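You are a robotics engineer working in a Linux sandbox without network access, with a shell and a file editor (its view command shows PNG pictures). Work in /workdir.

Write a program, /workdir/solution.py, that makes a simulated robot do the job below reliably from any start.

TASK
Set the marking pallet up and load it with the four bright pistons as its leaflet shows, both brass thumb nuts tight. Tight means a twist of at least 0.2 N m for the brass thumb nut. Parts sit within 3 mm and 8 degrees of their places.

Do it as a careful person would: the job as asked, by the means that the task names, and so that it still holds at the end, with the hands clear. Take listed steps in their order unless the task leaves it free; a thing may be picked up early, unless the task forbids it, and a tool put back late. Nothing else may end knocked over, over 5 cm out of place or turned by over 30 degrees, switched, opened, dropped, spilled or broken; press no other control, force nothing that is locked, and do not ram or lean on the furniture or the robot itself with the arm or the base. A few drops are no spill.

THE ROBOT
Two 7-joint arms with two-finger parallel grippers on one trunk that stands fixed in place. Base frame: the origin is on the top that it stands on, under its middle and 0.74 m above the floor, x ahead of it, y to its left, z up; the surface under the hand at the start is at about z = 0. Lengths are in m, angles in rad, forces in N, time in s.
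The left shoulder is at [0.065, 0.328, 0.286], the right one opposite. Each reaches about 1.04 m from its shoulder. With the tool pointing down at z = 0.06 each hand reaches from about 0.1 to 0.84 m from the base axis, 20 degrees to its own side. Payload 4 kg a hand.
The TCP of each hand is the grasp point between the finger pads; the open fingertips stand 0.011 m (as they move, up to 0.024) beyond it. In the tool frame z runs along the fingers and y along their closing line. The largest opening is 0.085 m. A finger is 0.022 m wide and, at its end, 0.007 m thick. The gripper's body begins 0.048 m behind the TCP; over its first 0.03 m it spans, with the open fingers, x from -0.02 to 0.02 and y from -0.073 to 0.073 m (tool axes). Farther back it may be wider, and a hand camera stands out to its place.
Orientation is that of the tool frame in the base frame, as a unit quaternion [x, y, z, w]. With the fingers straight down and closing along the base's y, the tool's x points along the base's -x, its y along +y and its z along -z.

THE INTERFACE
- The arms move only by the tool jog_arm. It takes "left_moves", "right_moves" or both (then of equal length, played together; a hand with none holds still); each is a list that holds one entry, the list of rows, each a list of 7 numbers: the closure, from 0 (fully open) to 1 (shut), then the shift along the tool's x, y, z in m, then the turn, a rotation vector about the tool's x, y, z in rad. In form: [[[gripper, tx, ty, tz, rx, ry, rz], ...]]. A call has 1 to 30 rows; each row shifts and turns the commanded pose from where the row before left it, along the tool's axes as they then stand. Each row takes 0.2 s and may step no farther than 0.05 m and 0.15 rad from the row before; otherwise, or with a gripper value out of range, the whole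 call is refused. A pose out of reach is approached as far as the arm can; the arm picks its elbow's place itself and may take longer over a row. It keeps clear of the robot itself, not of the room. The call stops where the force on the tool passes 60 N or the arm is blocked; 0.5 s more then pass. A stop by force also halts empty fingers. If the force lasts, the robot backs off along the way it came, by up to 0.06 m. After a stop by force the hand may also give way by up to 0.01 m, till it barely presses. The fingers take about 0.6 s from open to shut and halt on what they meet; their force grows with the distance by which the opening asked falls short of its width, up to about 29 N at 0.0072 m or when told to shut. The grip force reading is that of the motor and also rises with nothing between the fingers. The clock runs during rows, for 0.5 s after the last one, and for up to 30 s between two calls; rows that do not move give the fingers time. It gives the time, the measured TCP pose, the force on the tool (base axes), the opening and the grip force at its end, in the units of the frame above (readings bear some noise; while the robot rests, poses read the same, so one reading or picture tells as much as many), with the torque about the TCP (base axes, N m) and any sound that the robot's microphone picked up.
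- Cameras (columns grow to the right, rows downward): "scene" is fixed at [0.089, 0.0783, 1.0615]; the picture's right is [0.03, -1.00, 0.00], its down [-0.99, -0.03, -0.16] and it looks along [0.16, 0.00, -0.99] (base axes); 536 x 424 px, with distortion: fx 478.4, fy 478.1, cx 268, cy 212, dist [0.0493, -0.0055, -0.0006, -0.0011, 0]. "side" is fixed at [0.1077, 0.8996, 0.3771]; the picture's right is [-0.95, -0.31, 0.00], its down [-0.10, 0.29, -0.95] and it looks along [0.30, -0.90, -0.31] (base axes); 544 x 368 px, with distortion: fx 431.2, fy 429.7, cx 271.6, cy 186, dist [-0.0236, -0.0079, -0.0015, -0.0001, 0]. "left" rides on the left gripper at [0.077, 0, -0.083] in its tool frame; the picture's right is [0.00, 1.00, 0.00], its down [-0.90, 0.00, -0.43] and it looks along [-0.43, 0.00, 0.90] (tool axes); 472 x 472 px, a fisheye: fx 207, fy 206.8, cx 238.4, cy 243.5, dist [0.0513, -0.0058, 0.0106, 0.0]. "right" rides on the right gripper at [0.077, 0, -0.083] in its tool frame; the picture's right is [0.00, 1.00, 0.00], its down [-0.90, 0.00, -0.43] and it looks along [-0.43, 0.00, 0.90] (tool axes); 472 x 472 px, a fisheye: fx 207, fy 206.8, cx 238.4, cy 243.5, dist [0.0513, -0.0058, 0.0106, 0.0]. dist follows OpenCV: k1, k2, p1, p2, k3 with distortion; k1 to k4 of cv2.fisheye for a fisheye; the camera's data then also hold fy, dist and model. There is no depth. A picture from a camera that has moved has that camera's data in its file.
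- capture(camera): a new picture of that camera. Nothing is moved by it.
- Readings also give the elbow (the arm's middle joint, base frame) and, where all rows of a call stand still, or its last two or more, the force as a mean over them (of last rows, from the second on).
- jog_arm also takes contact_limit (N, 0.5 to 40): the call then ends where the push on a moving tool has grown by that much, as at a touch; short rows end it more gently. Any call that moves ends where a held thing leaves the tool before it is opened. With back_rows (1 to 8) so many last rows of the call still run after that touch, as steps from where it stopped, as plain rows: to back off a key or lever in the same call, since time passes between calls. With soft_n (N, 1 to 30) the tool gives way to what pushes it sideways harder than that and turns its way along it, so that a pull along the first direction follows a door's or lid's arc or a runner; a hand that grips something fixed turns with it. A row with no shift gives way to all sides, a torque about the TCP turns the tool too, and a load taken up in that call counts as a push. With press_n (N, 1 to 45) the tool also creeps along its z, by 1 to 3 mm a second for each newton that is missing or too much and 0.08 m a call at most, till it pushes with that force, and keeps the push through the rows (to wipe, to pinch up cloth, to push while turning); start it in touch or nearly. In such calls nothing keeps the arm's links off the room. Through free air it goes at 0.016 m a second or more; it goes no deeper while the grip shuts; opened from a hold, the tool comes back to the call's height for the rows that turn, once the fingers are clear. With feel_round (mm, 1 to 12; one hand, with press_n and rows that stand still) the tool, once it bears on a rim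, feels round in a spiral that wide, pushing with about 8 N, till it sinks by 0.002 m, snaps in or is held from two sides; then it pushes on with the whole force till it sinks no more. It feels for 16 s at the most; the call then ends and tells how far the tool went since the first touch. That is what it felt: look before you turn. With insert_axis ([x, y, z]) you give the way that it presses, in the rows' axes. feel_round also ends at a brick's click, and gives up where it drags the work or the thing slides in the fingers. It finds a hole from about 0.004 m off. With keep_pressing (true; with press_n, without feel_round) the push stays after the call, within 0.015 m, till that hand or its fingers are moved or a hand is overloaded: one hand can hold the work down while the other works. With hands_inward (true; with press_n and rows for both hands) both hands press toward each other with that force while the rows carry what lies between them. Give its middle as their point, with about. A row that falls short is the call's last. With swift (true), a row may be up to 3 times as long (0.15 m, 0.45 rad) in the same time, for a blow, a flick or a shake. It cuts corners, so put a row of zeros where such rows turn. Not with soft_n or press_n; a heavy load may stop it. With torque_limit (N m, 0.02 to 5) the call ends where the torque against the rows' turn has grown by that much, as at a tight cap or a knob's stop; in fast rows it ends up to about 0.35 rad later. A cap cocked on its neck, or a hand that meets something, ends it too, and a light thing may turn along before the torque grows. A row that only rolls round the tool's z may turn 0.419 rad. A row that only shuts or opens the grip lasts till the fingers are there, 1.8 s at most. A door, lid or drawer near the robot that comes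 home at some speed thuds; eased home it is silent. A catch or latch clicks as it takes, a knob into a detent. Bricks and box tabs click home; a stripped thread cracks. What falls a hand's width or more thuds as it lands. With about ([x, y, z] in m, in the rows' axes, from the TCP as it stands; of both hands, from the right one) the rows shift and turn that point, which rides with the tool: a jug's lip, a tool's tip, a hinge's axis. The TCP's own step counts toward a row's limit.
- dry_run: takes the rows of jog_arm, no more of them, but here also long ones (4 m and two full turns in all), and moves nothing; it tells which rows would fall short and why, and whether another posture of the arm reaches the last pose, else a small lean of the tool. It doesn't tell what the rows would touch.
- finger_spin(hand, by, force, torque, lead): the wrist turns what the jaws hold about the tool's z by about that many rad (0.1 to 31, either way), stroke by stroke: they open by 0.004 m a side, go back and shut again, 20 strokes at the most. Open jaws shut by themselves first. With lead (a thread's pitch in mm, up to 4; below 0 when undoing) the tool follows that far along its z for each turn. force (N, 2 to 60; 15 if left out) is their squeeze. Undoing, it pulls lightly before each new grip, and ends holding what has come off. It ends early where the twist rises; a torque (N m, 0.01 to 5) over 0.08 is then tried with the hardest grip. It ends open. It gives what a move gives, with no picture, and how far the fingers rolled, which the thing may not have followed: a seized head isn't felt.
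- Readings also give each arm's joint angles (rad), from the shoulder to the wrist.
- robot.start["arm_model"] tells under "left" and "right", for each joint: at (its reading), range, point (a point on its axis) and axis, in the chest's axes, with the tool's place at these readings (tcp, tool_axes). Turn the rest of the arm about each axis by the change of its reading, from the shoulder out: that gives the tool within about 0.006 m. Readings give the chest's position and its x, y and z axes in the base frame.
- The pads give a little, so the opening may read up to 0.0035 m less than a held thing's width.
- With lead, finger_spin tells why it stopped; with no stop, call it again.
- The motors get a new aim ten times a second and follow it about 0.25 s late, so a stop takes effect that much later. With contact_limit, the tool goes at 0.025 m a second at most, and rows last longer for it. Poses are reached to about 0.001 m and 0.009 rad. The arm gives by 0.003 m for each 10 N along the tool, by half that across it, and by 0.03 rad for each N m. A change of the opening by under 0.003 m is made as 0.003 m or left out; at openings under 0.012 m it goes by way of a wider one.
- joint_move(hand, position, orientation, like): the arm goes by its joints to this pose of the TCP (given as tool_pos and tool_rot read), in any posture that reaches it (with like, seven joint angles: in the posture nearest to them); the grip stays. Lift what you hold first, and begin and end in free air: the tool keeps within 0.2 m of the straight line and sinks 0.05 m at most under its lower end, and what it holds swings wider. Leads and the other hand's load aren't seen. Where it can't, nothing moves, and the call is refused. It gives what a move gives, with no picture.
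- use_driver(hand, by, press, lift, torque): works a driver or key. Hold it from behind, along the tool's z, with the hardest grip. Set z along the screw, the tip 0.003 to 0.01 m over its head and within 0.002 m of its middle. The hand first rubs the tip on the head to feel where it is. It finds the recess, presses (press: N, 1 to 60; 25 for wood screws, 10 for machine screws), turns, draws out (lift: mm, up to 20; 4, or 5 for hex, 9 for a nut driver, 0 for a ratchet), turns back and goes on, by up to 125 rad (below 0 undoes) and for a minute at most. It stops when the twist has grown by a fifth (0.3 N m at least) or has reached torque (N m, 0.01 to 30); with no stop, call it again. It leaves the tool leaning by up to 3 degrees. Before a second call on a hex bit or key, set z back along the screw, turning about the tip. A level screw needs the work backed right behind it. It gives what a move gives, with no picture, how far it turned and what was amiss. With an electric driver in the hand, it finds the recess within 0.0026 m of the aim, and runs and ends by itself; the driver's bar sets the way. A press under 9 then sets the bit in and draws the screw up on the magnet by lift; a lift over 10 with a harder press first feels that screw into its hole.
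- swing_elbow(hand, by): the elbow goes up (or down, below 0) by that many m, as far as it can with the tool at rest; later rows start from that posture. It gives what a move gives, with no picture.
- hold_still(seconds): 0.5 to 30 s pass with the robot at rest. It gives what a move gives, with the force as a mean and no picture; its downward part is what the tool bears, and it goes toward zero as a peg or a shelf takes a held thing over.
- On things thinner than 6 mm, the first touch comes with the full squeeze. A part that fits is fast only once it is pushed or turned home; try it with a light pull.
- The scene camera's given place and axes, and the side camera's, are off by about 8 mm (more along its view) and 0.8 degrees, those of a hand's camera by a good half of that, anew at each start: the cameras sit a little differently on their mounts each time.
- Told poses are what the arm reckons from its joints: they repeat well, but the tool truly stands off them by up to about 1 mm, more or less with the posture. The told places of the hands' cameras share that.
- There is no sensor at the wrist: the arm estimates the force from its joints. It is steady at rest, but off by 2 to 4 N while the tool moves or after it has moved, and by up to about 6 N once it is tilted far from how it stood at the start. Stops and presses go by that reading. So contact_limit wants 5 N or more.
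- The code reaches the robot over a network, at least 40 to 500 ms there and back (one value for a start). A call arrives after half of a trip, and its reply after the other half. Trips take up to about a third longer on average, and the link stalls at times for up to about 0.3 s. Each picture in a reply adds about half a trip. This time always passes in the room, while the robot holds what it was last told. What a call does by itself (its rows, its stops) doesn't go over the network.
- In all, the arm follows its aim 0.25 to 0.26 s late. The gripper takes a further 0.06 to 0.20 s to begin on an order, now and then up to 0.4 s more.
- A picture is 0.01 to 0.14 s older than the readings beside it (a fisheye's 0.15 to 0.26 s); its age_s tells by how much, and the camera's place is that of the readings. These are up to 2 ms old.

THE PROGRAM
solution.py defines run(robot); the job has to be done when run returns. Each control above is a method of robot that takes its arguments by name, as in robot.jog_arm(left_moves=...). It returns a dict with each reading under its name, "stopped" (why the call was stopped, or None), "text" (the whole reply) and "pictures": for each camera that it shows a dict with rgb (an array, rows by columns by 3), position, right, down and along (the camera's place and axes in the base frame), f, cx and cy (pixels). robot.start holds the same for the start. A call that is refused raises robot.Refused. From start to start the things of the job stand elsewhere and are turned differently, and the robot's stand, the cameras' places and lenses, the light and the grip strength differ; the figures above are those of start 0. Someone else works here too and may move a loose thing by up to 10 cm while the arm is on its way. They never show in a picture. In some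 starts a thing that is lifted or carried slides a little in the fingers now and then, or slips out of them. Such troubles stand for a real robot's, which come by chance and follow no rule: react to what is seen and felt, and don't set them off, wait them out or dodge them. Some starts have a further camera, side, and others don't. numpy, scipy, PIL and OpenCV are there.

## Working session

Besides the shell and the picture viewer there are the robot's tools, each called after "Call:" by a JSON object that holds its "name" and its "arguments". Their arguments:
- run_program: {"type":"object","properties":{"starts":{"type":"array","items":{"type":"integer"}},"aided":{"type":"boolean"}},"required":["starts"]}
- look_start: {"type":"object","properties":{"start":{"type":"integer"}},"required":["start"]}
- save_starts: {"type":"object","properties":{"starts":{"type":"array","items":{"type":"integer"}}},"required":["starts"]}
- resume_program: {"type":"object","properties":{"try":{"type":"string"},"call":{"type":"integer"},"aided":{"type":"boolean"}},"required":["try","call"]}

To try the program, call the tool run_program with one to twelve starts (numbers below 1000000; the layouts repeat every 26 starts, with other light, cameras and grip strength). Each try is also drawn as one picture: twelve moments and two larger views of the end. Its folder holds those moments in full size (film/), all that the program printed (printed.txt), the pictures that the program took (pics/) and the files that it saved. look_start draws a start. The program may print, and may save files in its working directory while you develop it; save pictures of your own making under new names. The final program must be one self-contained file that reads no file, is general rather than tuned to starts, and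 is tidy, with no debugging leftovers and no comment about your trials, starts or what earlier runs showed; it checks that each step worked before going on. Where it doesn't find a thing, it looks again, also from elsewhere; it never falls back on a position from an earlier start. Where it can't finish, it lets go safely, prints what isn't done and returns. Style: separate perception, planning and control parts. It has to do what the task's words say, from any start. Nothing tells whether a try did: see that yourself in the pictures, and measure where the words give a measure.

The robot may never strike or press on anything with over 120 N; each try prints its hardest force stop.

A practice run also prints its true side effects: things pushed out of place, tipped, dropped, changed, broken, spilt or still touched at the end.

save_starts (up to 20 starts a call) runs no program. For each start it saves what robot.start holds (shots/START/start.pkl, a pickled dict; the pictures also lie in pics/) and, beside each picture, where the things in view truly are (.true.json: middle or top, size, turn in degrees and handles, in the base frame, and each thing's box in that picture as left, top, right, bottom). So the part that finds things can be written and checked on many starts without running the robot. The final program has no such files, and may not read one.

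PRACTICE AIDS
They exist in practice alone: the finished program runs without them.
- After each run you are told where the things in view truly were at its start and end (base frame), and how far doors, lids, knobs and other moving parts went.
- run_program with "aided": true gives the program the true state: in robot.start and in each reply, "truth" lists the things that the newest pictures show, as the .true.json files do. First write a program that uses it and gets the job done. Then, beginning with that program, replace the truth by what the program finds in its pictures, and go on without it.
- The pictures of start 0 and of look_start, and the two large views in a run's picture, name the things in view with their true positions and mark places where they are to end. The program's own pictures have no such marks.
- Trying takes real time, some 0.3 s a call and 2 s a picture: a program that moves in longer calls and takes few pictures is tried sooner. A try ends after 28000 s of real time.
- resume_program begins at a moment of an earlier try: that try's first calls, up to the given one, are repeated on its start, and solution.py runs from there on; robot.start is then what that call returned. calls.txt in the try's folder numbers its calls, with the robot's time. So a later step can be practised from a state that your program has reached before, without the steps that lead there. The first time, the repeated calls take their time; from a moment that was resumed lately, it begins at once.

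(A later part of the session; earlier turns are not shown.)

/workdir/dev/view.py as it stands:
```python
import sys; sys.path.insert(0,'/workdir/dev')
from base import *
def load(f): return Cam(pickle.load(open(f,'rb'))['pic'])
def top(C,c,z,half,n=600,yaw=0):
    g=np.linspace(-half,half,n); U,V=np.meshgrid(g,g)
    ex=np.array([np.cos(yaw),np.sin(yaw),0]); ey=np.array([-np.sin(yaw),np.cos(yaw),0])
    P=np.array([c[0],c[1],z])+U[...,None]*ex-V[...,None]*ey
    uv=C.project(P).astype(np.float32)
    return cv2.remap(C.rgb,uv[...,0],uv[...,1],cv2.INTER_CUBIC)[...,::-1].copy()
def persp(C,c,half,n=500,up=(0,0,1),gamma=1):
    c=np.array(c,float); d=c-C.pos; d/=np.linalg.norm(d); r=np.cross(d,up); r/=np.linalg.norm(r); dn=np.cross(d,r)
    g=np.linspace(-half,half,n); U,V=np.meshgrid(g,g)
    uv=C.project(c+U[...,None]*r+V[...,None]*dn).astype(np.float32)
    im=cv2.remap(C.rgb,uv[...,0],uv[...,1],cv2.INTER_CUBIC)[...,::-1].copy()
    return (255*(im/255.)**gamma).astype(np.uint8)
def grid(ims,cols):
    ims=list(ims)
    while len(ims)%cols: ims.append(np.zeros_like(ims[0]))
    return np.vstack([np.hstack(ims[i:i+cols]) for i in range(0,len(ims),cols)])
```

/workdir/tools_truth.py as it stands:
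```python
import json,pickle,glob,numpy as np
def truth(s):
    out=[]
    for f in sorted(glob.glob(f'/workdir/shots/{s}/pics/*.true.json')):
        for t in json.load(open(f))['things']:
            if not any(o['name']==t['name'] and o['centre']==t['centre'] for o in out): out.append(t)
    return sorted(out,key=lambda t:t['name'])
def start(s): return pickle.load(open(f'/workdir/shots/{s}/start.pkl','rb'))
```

View /workdir/start0/pics/000_scene.png

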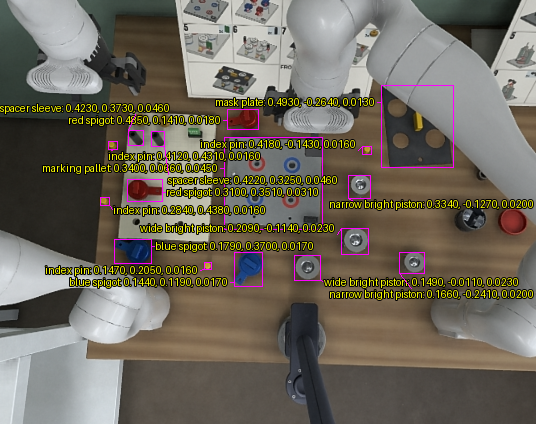

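View /workdir/tmp/m0.png

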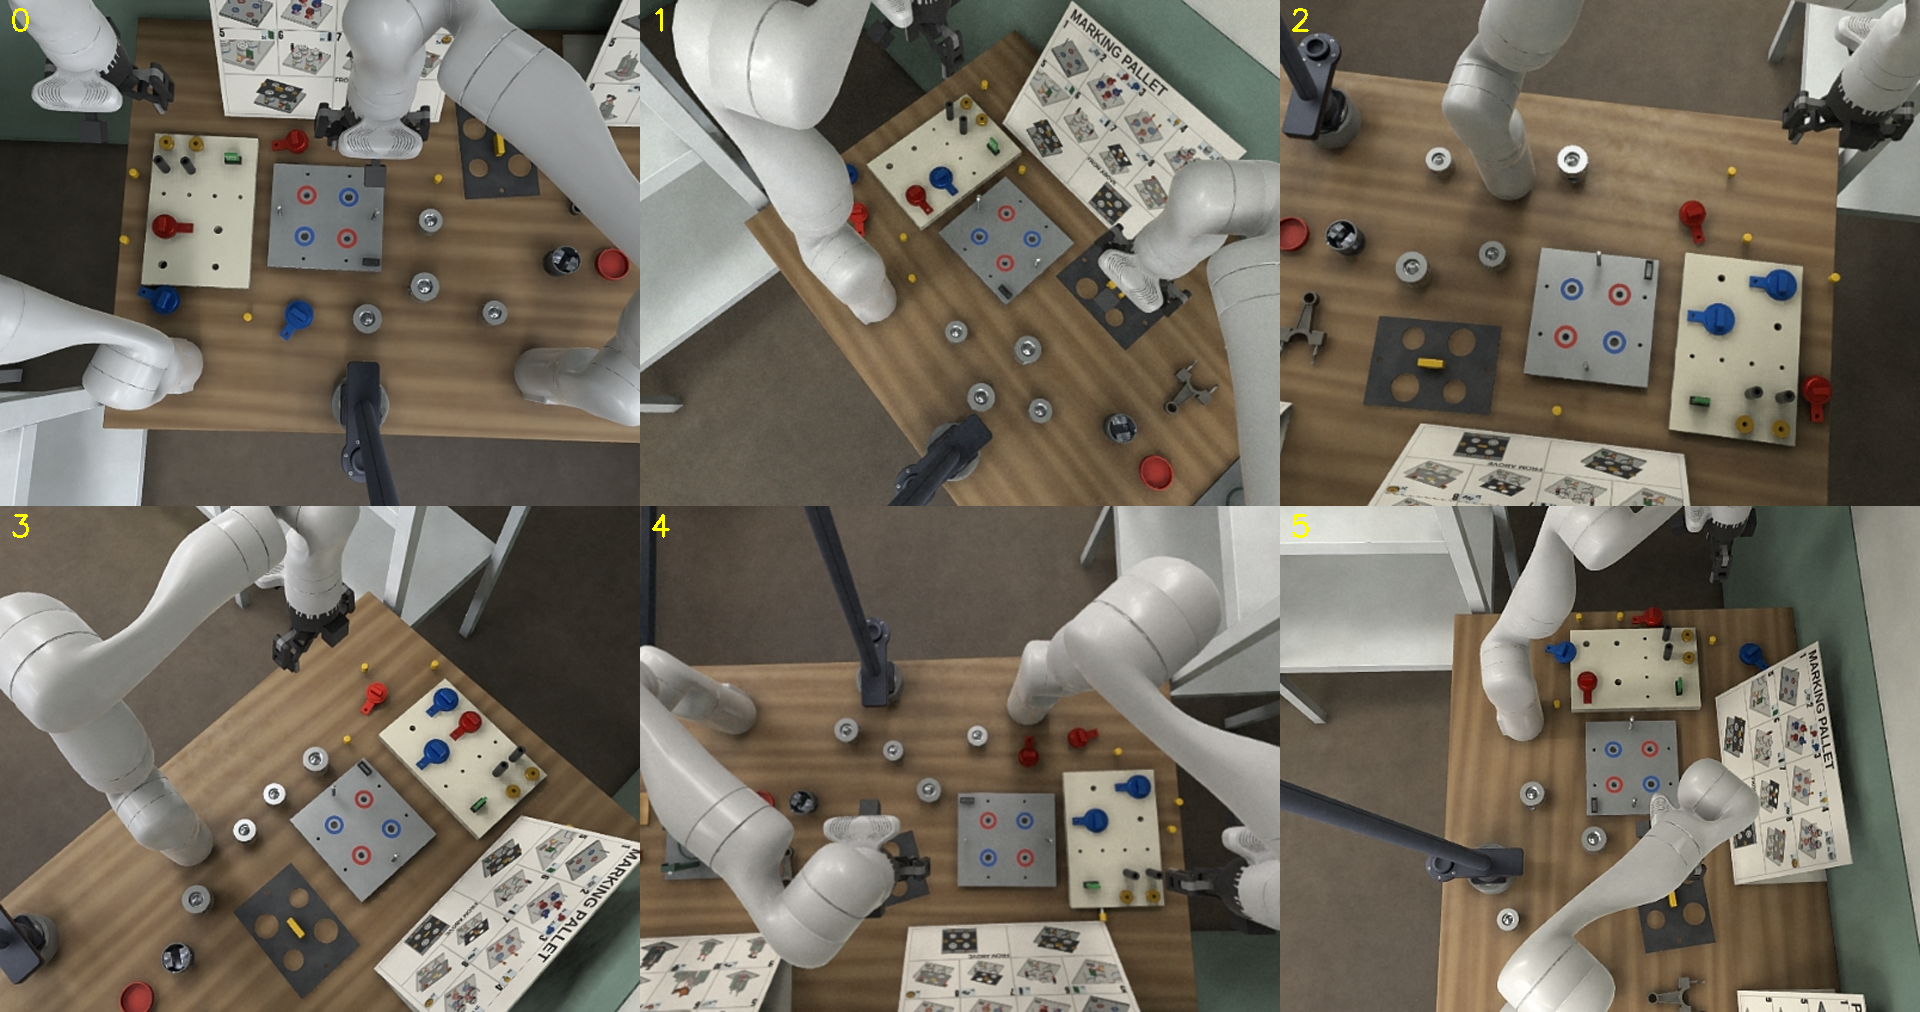

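View /workdir/tmp/leaf10.png

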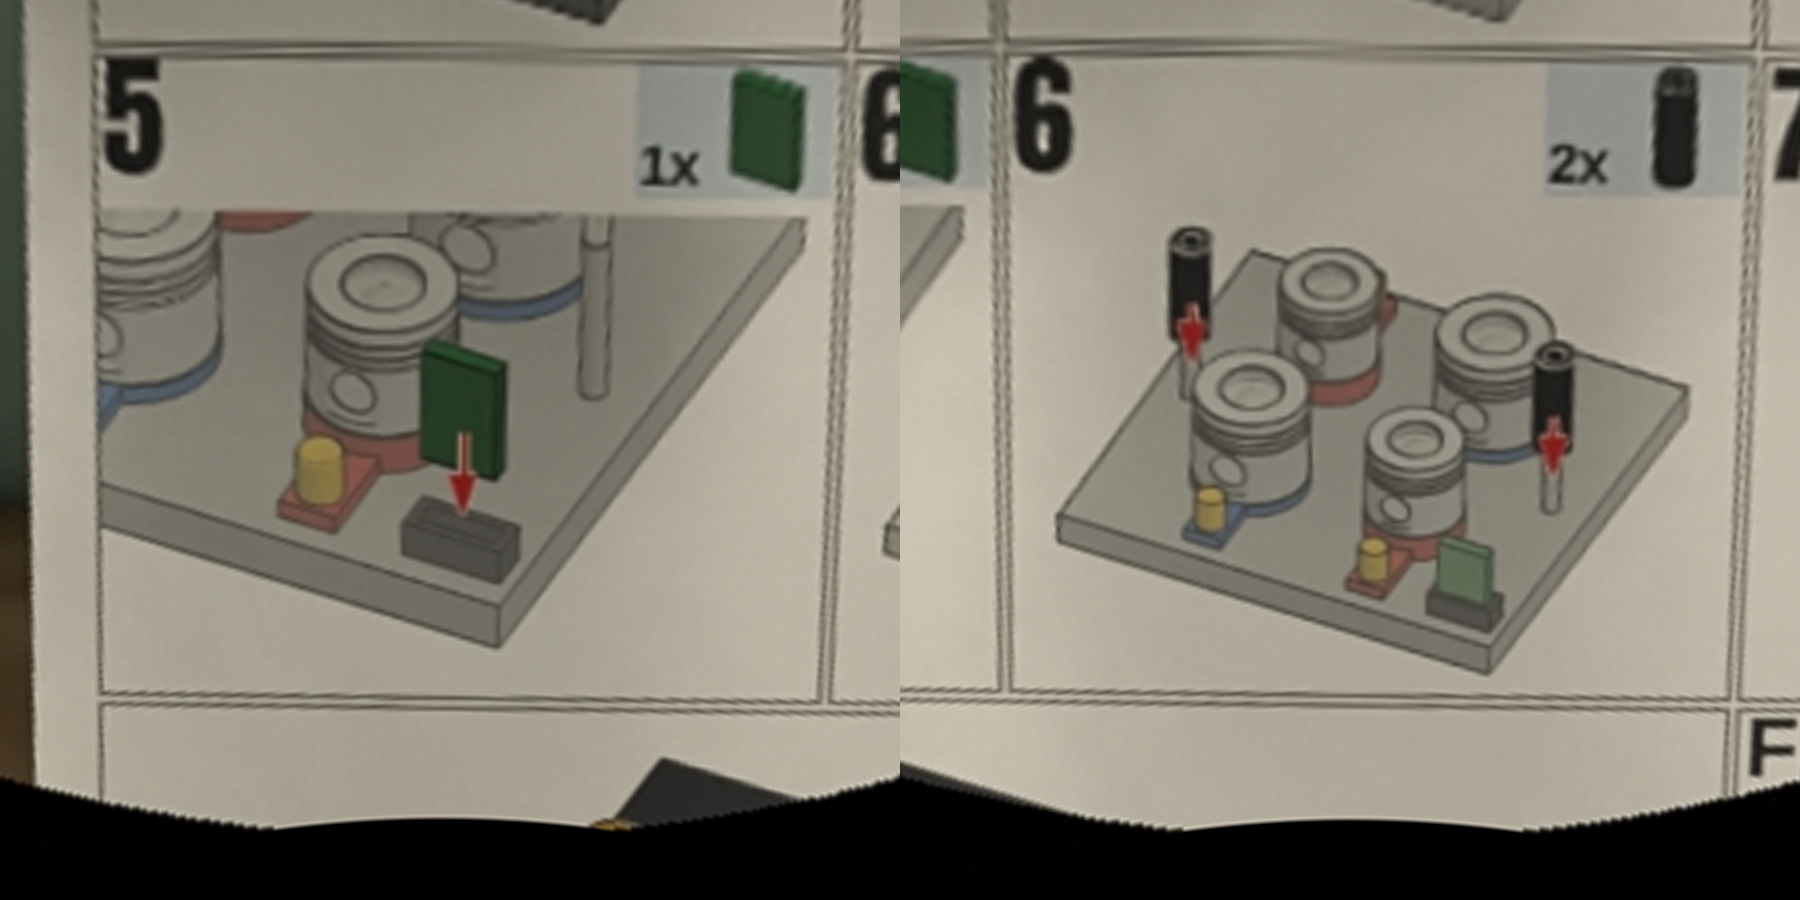

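```bash
cd /workdir; python -c "
from tools_truth import *
ab={'blue spigot':'B','red spigot':'R','index pin':'p','marking pallet':'PAL','mask plate':'M','narrow bright piston':'n','wide bright piston':'w','spacer sleeve':'s'}
for s in range(26):
    print(s,' '.join('%s(%d,%d%s%s)'%(ab.get(t['name'],t['name']),t['centre'][0]*1000,t['centre'][1]*1000,(',y%d'%t['yaw']) if t['name'] in('marking pallet','mask plate') else '',(',t%d'%t['tilt']) if t['tilt'] not in (0,12) else '') for t in truth(s)))
"
```

```text
0 B(179,370) B(144,119) p(147,205) p(284,438) p(412,431) p(418,-143) PAL(340,66,y-91) M(493,-264,y-175) n(166,-241) n(334,-127) R(485,141) R(310,351) s(423,373) s(422,325) w(149,-11) w(209,-114)
1 B(172,593) B(339,438) p(147,311) p(570,570) p(489,349) p(189,393) PAL(357,253,y-88) M(457,22,y-90) n(172,-52) n(145,164) R(269,437) R(140,491) s(454,556) s(453,508) w(101,38) w(230,47)
2 B(205,798) B(275,701) p(16,715) p(132,750) p(452,472) p(183,897) PAL(293,508,y-179) M(403,259,y-88) n(59,211) n(215,330) R(111,661) R(382,879) s(388,820) s(388,772) w(34,440) w(255,205)
3 B(208,905) B(273,804) p(560,882) p(128,702) p(36,847) p(136,960) PAL(278,596,y177) M(326,369,y-3) n(112,514) n(125,423) R(98,810) R(277,899) s(391,918) s(389,870) w(117,622) w(162,272)
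4 B(255,548) B(325,451) p(524,468,t70) p(349,623) p(177,520) p(290,642) PAL(359,269,y-92) M(428,-19,y-76) n(132,213) n(159,28) R(167,326) R(138,451) s(438,570) s(438,522) w(248,104) w(111,-72)
5 B(144,495,t19) B(589,469) p(285,577) p(494,510) p(189,576) p(137,362) PAL(299,214,y-90) M(370,-66,y-83) n(37,-105) n(191,-77) R(205,399) R(347,576) s(388,520) s(388,472) w(84,152) w(212,52)
6 B(24,533) B(547,778) p(85,720) p(408,455) p(231,828) p(439,756) PAL(245,460,y-90) M(357,222,y-90) n(29,239) n(43,430) R(86,641,t29) R(-9,767) s(338,770) s(338,722) w(161,271) w(153,151)
7 B(50,209) B(275,251) p(548,337) p(457,150) p(444,107) p(326,430) PAL(287,70,y-89) M(407,-178,y-90) n(255,-166) n(162,-209) R(34,113) R(259,411,t35) s(388,370) s(388,322) w(98,25) w(194,-91)
8 B(235,710,t30) B(325,551) p(492,405) p(157,622) p(627,631) p(197,408) PAL(355,366,y-95) M(413,58,y-92) n(199,143) n(294,169) R(66,565) R(346,720) s(438,670) s(438,622) w(155,348) w(108,230)
9 B(165,881) B(612,842) p(455,924) p(619,919) p(473,661) p(390,923) PAL(249,561,y-3) M(429,274,y-81) n(465,507) n(269,331) R(58,757) R(162,731) s(438,870) s(438,822) w(57,487) w(160,303)
10 B(152,417) B(112,661) p(589,606) p(615,715) p(546,641) p(502,720) PAL(379,355,y-93) M(434,77,y-103) n(272,136) n(217,298) R(329,732) R(325,646) s(438,670) s(438,622) w(150,183) w(206,29)
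11 B(93,506) B(325,451) p(511,358) p(195,288) p(207,339) p(514,215) PAL(345,260,y-90) M(457,22,y-90) n(168,235) n(315,-41) R(640,523) R(211,422,t31) s(438,570) s(438,522) w(230,-62) w(223,90)
12 B(101,509) B(275,501) p(145,616) p(56,655) p(268,666) p(446,342) PAL(306,304,y-93) M(407,72,y-90) n(136,58) n(237,131) R(137,259) R(321,656,t29) s(388,620) s(388,572) w(146,156) w(222,26)
13 B(228,972,t26) B(275,801) p(56,878) p(62,603) p(446,583) p(142,560) PAL(286,613,y-96) M(407,372,y-90) n(61,425) n(264,441) R(205,799) R(112,826) s(388,920) s(388,872) w(80,521) w(224,302)
14 B(59,804) B(325,751) p(492,934) p(255,859) p(176,900) p(187,683) PAL(343,569,y-94) M(440,305,y-87) n(173,469) n(157,327) R(614,843) R(111,556) s(438,870) s(438,822) w(260,327) w(296,208)
15 B(100,456) B(110,672) p(243,453) p(380,720) p(401,482) p(262,317) PAL(409,346,y6) M(428,100,y-87) n(152,29) n(195,325) R(573,640) R(260,715,t34) s(438,670) s(438,622) w(270,167) w(160,146)
16 B(142,424) B(258,458) p(611,468) p(165,295) p(158,159) p(606,411) PAL(350,153,y-172) M(398,-146,y-94) n(175,-57) n(249,-81) R(257,360) R(328,456) s(442,479) s(441,431) w(154,228) w(142,86)
17 B(256,426,t26) B(325,251) p(179,119) p(424,428) p(162,198) p(493,-31) PAL(352,58,y-88) M(426,-190,y-93) n(168,-9) n(191,-270) R(255,249) R(113,117) s(438,370) s(438,322) w(292,-191) w(71,-99)
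18 B(204,256,t27) B(325,251) p(492,100) p(128,289) p(405,421) p(480,63) PAL(345,60,y-90) M(457,-178,y-90) n(489,-18) n(145,-48) R(122,124) R(309,422,t21) s(438,370) s(438,322) w(36,-166) w(269,-126)
19 B(104,664) B(325,551) p(198,587,t90) p(385,720) p(181,398) p(626,609) PAL(345,360,y-90) M(448,115,y-87) n(103,157) n(158,250) R(197,501) R(325,646) s(438,670) s(438,622) w(182,334) w(258,190)
20 B(208,368) B(197,120) p(663,360) p(576,329) p(596,293) p(495,-52) PAL(359,58,y-91) M(426,-241,y-84) n(98,-27) n(207,-24) R(164,288,t31) R(278,367) s(390,393) s(391,345) w(278,-153) w(226,-238)
21 B(131,834,t20) B(261,711) p(599,759) p(467,530) p(433,458) p(585,795) PAL(300,516,y-92) M(373,242,y-85) n(213,343) n(139,592) R(191,709) R(261,806) s(375,829) s(374,781) w(26,436) w(192,233)
22 B(193,357,t26) B(325,251) p(329,424) p(569,410) p(82,184) p(575,370) PAL(386,68,y-87) M(457,-178,y-90) n(178,-242) n(246,-200) R(132,-33) R(130,56) s(438,370) s(438,322) w(228,-114) w(330,-161)
23 B(255,348) B(48,206) p(372,432) p(211,96) p(128,166) p(174,403) PAL(363,55,y-87) M(457,-178,y-90) n(233,-220) n(209,-126) R(255,249) R(623,347) s(438,370) s(438,322) w(142,89) w(184,-5)
24 B(33,690) B(87,565) p(220,974) p(449,717) p(161,713) p(575,863) PAL(319,619,y-88) M(407,372,y-90) n(155,374) n(248,382) R(37,852) R(275,896) s(388,920) s(388,872) w(77,464) w(272,271)
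25 B(77,580) B(227,483) p(433,776) p(539,767) p(384,496) p(306,766,t90) PAL(345,313,y177) M(415,87,y167) n(177,366) n(39,136) R(66,689) R(509,686) s(388,720) s(388,672) w(151,200) w(239,141)
```

```bash
cd /workdir; cat > tmp/v1.py <<'E'
import sys; sys.path.insert(0,'dev')
from view import *
ims=[]
for suf in ('hover','held'):
  for n in ('red','pin','sleeve','wide'):
    C=load(f'runs/007_start10/{n}_{suf}.pkl')
    ims.append(cv2.resize(C.rgb[130:400,103:373,::-1],(480,480),interpolation=cv2.INTER_CUBIC))
cv2.imwrite('tmp/a.png',grid(ims,4))
ims=[]
for suf in ('side','side2','under'):
  for n in ('red','pin','sleeve','wide'):
    C=load(f'runs/007_start10/{n}_{suf}.pkl')
    ims.append(cv2.resize(C.rgb[60:330,103:373,::-1],(400,400),interpolation=cv2.INTER_CUBIC))
cv2.imwrite('tmp/b.png',grid(ims,4))
E
python tmp/v1.py
```

```text
(no output)
```

View /workdir/tmp/a.png

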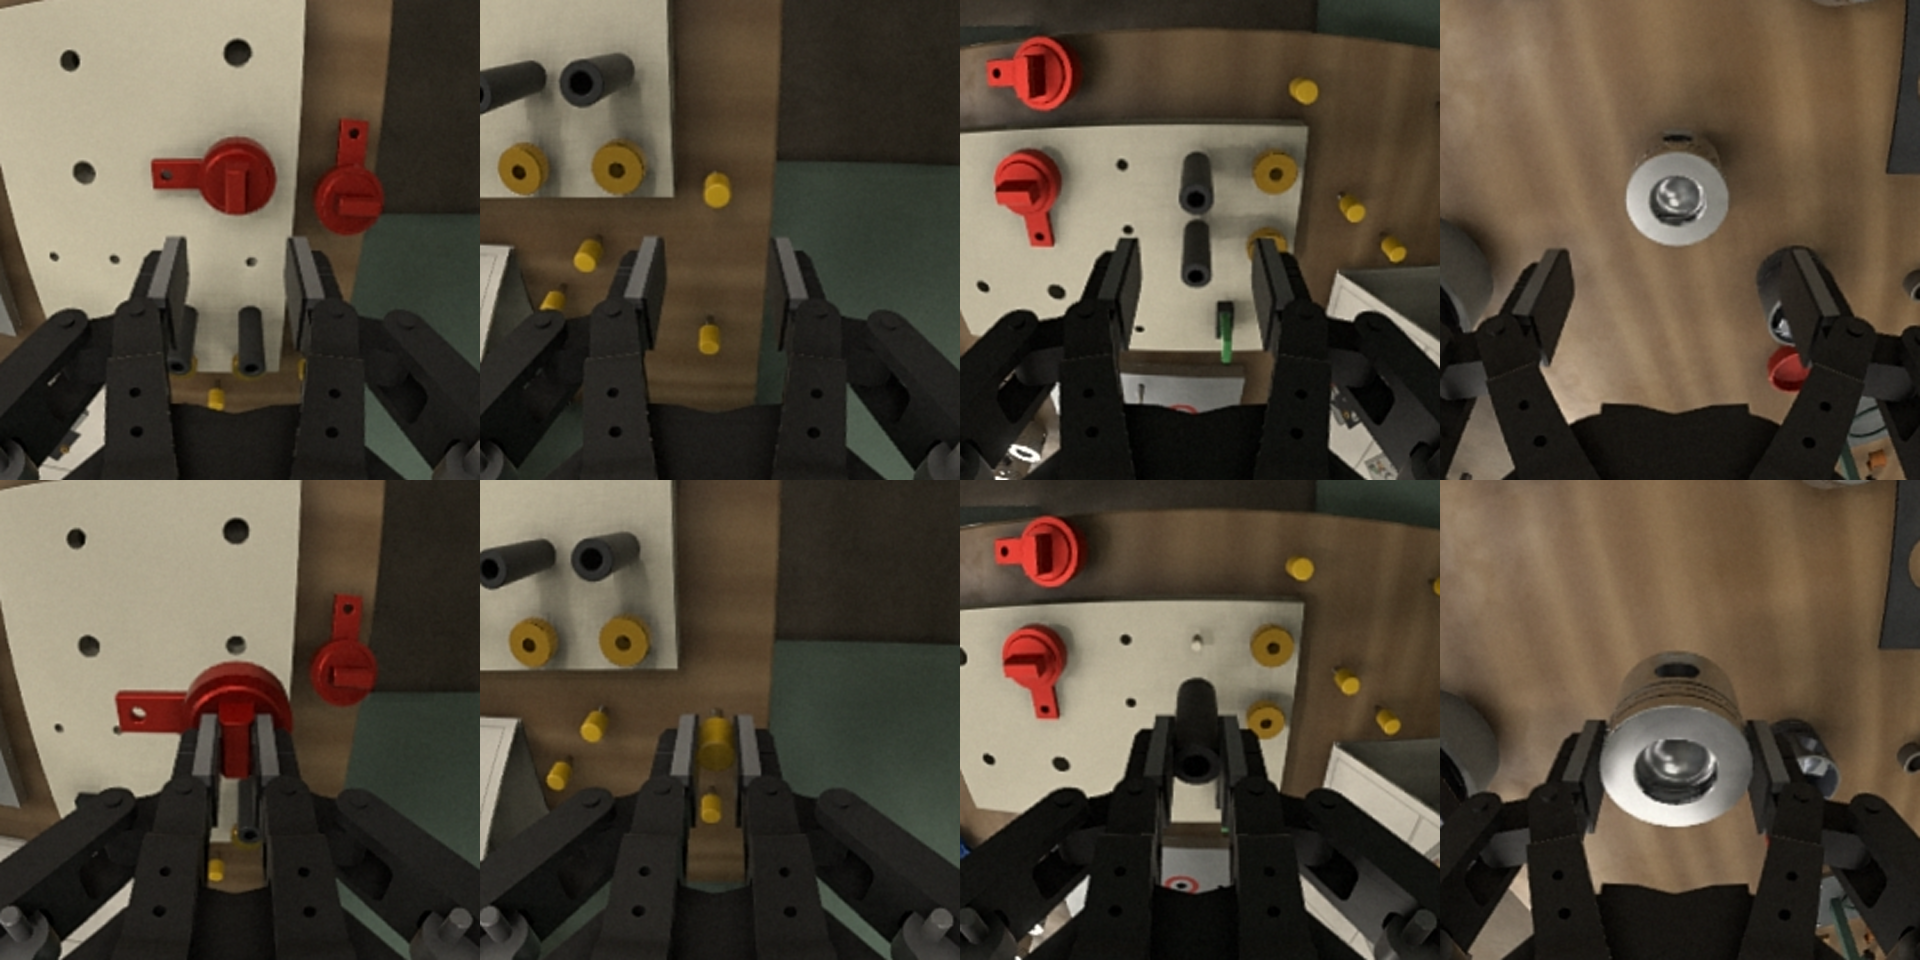

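View /workdir/tmp/b.png

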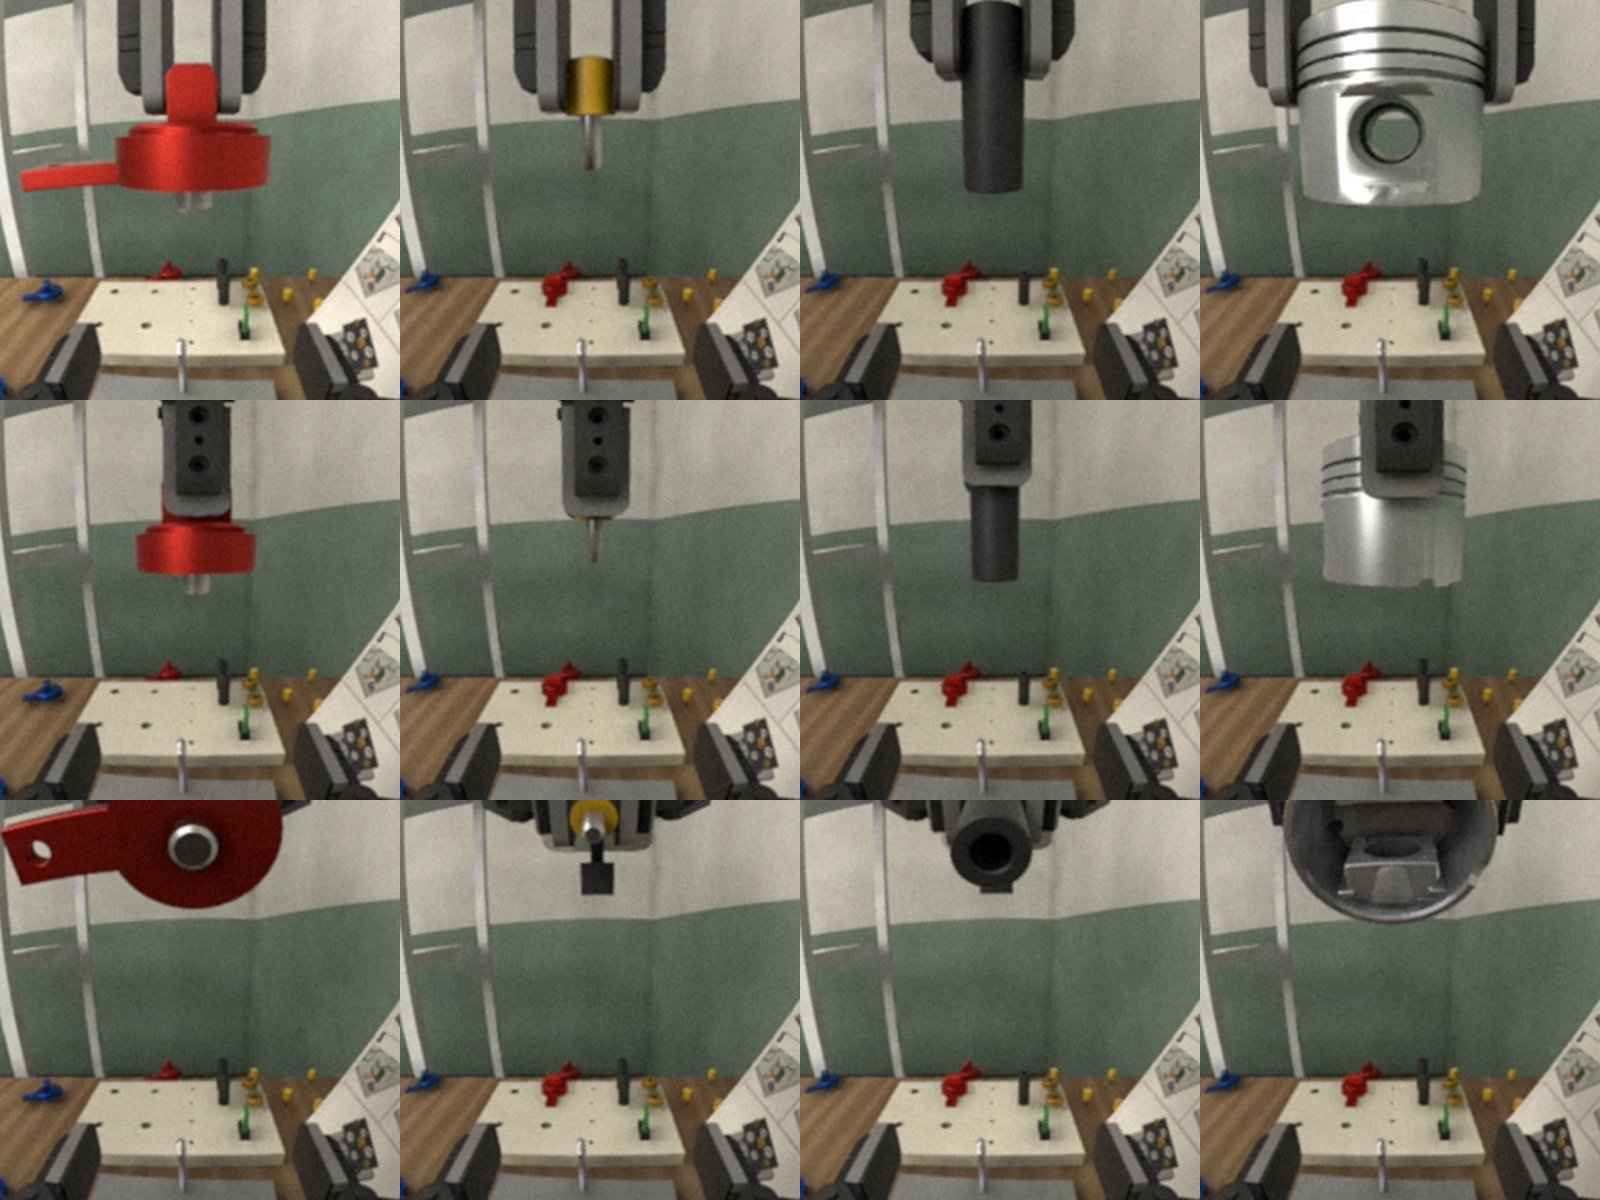

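```bash
cd /workdir; cat > tmp/v1.py <<'E'
import sys; sys.path.insert(0,'dev')
from view import *
ims=[]
for k in range(4):
    C=load(f'runs/007_start10/kit_{k}.pkl')
    ims.append(persp(C,[0.488,0.64,0.03],0.055,450))
for k in range(4):
    C=load(f'runs/007_start10/kit_{k}.pkl')
    ims.append(persp(C,[0.463,0.54,0.035],0.035,450))
C=load('runs/007_start10/red_side.pkl')
ims.append(cv2.resize(C.rgb[220:310,230:320,::-1],(450,450),interpolation=cv2.INTER_CUBIC))
for k in (0,2,3):
    C=load(f'runs/007_start10/palL_{k}.pkl')
    ims.append(persp(C,[0.379-0.086-0.004,0.355-0.086+0.004,0.025],0.03,450))
cv2.imwrite('tmp/a.png',grid(ims,4))
E
python tmp/v1.py; grep -v "^ " runs/007_start10/printed.txt | cut -c1-200 | sed -n 10,45p; python -c "
from tools_truth import *
s=start(0); print(s['arm_model']['left']['range']); print(s.keys())"
```

```text
left jump [0.4784 0.617  0.1346] err [-0.6  0.2  0.2] [-0.004 -0.002 -0.003] F [-0.9 -0.7  1.6] op 0.0853 t 32.7 
left jump [0.4935 0.5478 0.1135] err [ 0.  -0.2 -0.2] [ 0.003 -0.    -0.001] F [-0.1  1.1  2.3] op 0.0853 t 35.0 
right jump [0.4  0.26 0.24] err [ 0.3  0.1 -0.3] [0. 0. 0.] F [-2.7 -0.2  0.2] op 0.0853 t 43.5 
right go [0.4   0.303 0.193] err [ 0.4  0.1 -0.5] [0. 0. 0.] F [-1.6 -1.8  0.1] op 0.0853 t 44.5 
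left jump [0.325  0.6605 0.1335] err [-0.4 -0.2  0. ] [-0.002  0.     0.002] F [-1.5  0.5  0.4] op 0.0853 t 46.3 
left go [0.325  0.6605 0.1335] err [-0.2 -0.1  0.1] [-0.002  0.     0.   ] F [-1.6  0.5  0.4] op 0.0372 t 47.7 
left go [0.325  0.6605 0.0635] err [ 0.  -0.6  0.1] [-0.002  0.     0.   ] F [-1.5  0.4  0.6] op 0.0372 t 49.4 
left go [0.325  0.6605 0.0635] err [ 0.3  0.6 -0.2] [0. 0. 0.] F [-1.6  0.6  0.5] op 0.0124 t 50.7 
left go [0.325  0.6605 0.1435] err [0.3 0.3 0.2] [-0.002  0.     0.   ] F [-2.2  0.9 -0.1] op 0.0124 t 52.5 
left go [0.325  0.6605 0.2   ] err [-0.7  0.  -0.5] [-0.002  0.002  0.   ] F [-1.8  0.7 -0.2] op 0.0124 t 53.6 
left jump [0.4  0.42 0.31] err [-0.2 -0.2  0.4] [0.    0.    0.003] F [-0.8  0.5 -1.7] op 0.0124 t 57.0 
left go [0.4   0.305 0.305] err [ 0.2 -0.4 -0.4] [0.    0.    0.003] F [-2.4  1.8 -1. ] op 0.0124 t 58.4 
left go [0.4   0.33  0.325] err [ 0.   0.1 -0.1] [-0.002 -0.003  0.   ] F [-2.3  3.4  4.5] op 0.0124 t 60.6 
left go [0.4   0.33  0.305] err [0.9 0.  0.7] [ 0.004 -0.001 -0.003] F [-1.7 -0.3  1.5] op 0.0124 t 62.7 
left go [0.4   0.33  0.305] err [ 0.   0.5 -0.4] [ 0.002  0.004 -0.001] F [-1.3  0.4 -1.6] op 0.0124 t 65.5 
left go [0.4  0.44 0.31] err [-0.2  1.   0.2] [-0.     0.004  0.   ] F [-0.2 -0.2 -1.2] op 0.0124 t 67.7 
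left jump [0.325  0.6605 0.2   ] err [-0.1  0.2  0.3] [ 0.004 -0.004  0.   ] F [ 0.  -0.3  0. ] op 0.0124 t 72.7 
left go [0.325  0.6605 0.0835] err [-0.1 -0.1  0.2] [-0.002  0.    -0.002] F [-1.5  0.4  0.6] op 0.0124 t 73.9 
left go [0.325  0.6605 0.0635] err [0.  0.2 0.3] [-0.002  0.    -0.002] F [ 0.7  0.3 -0.1] op 0.0124 t 75.5 
left go [0.325  0.6605 0.0635] err [0.  0.2 0.3] [-0.002  0.    -0.002] F [0.6 0.4 0.9] op 0.0364 t 76.7 
left go [0.325  0.6605 0.1635] err [0.2 0.1 0.4] [ 0.    -0.002 -0.002] F [0.1 0.5 0.2] op 0.0364 t 78.0 
left jump [0.1233 0.6675 0.1175] err [ 0.1 -0.2  0.4] [-0.001 -0.002 -0.   ] F [-1.2  1.6  0.2] op 0.0364 t 83.2 
left go [0.1233 0.6675 0.1175] err [ 0.1 -0.2  0.4] [-0.001 -0.002 -0.   ] F [-1.3  1.6  0.2] op 0.0396 t 84.5 
left go [0.1233 0.6675 0.0475] err [0.4 0.  0.2] [-0.001 -0.002 -0.   ] F [-2.1  1.8  1.3] op 0.0396 t 86.2 
left go [0.1233 0.6675 0.0475] err [0.4 0.  0. ] [-0.001 -0.002 -0.   ] F [-2.1  1.9  1.5] op 0.0 t 87.5 
left go [0.1233 0.6675 0.1275] err [ 0.5 -0.1  0.4] [ 0.002 -0.001 -0.   ] F [ 0.1  0.9 -0.1] op 0.0 t 88.8 
left go [0.1233 0.6675 0.2   ] err [-0.1 -0.2  0.8] [ 0.002 -0.001 -0.   ] F [-1.2  0.5  0.9] op 0.0 t 90.0 
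left jump [0.4  0.42 0.31] err [ 0.  -1.   0.2] [-0.001  0.001 -0.003] F [-0.8  0.4  0.2] op 0.0 t 93.5 
left go [0.4   0.305 0.305] err [-0.2 -0.1  0. ] [-0.     0.003 -0.003] F [-2.2 -0.4  1.2] op 0.0 t 94.9 
left go [0.4   0.33  0.325] err [0.  0.3 0.2] [-0.002 -0.004 -0.001] F [-1.3  4.2  4.4] op 0.0 t 97.1 
left go [0.4   0.33  0.305] err [0.  0.6 0.6] [ 0.    -0.003 -0.003] F [-0.1 -0.6  2.2] op 0.0 t 99.2 
left go [0.4   0.33  0.305] err [0.  0.1 0.2] [0.002 0.002 0.001] F [ 0.2  1.2 -0.2] op 0.0 t 102.0 
left go [0.4  0.44 0.31] err [-0.4  0.4 -0.6] [-0.003 -0.002 -0.003] F [-2.5 -0.1  1.5] op 0.0 t 104.2 
left jump [0.1233 0.6675 0.2   ] err [-0.2 -0.1 -0.3] [ 0.  0. -0.] F [-1.1 -0.4  1. ] op 0.0 t 107.5 
left go [0.1233 0.6675 0.0675] err [-0.3  0.2  0. ] [-0.003  0.002 -0.   ] F [ 0.1 -0.1  1.1] op 0.0 t 108.8 
left go [0.1233 0.6675 0.0475] err [-0.6 -0.6 -0.2] [-0.002  0.001 -0.   ] F [-1.7 -0.5 -0.5] op 0.0 t 110.3 
[[-3.05433, 3.05433], [-2.19911, 2.19911], [-3.05433, 3.05433], [0.03491, 2.53073], [-3.05433, 3.05433], [-2.04204, 2.04204], [-3.05433, 3.05433]]
dict_keys(['stopped', 'text', 'time', 'left_tool_pos', 'left_tool_rot', 'left_ft_force', 'left_torque', 'left_opening', 'left_grip_force', 'left_joint angles', 'left_elbow', 'right_tool_pos', 'right_tool_rot', 'right_ft_force', 'right_torque', 'right_opening', 'right_grip_force', 'right_joint angles', 'right_elbow', 'chest position', 'chest axes', 'pictures', 'arm_model'])
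```

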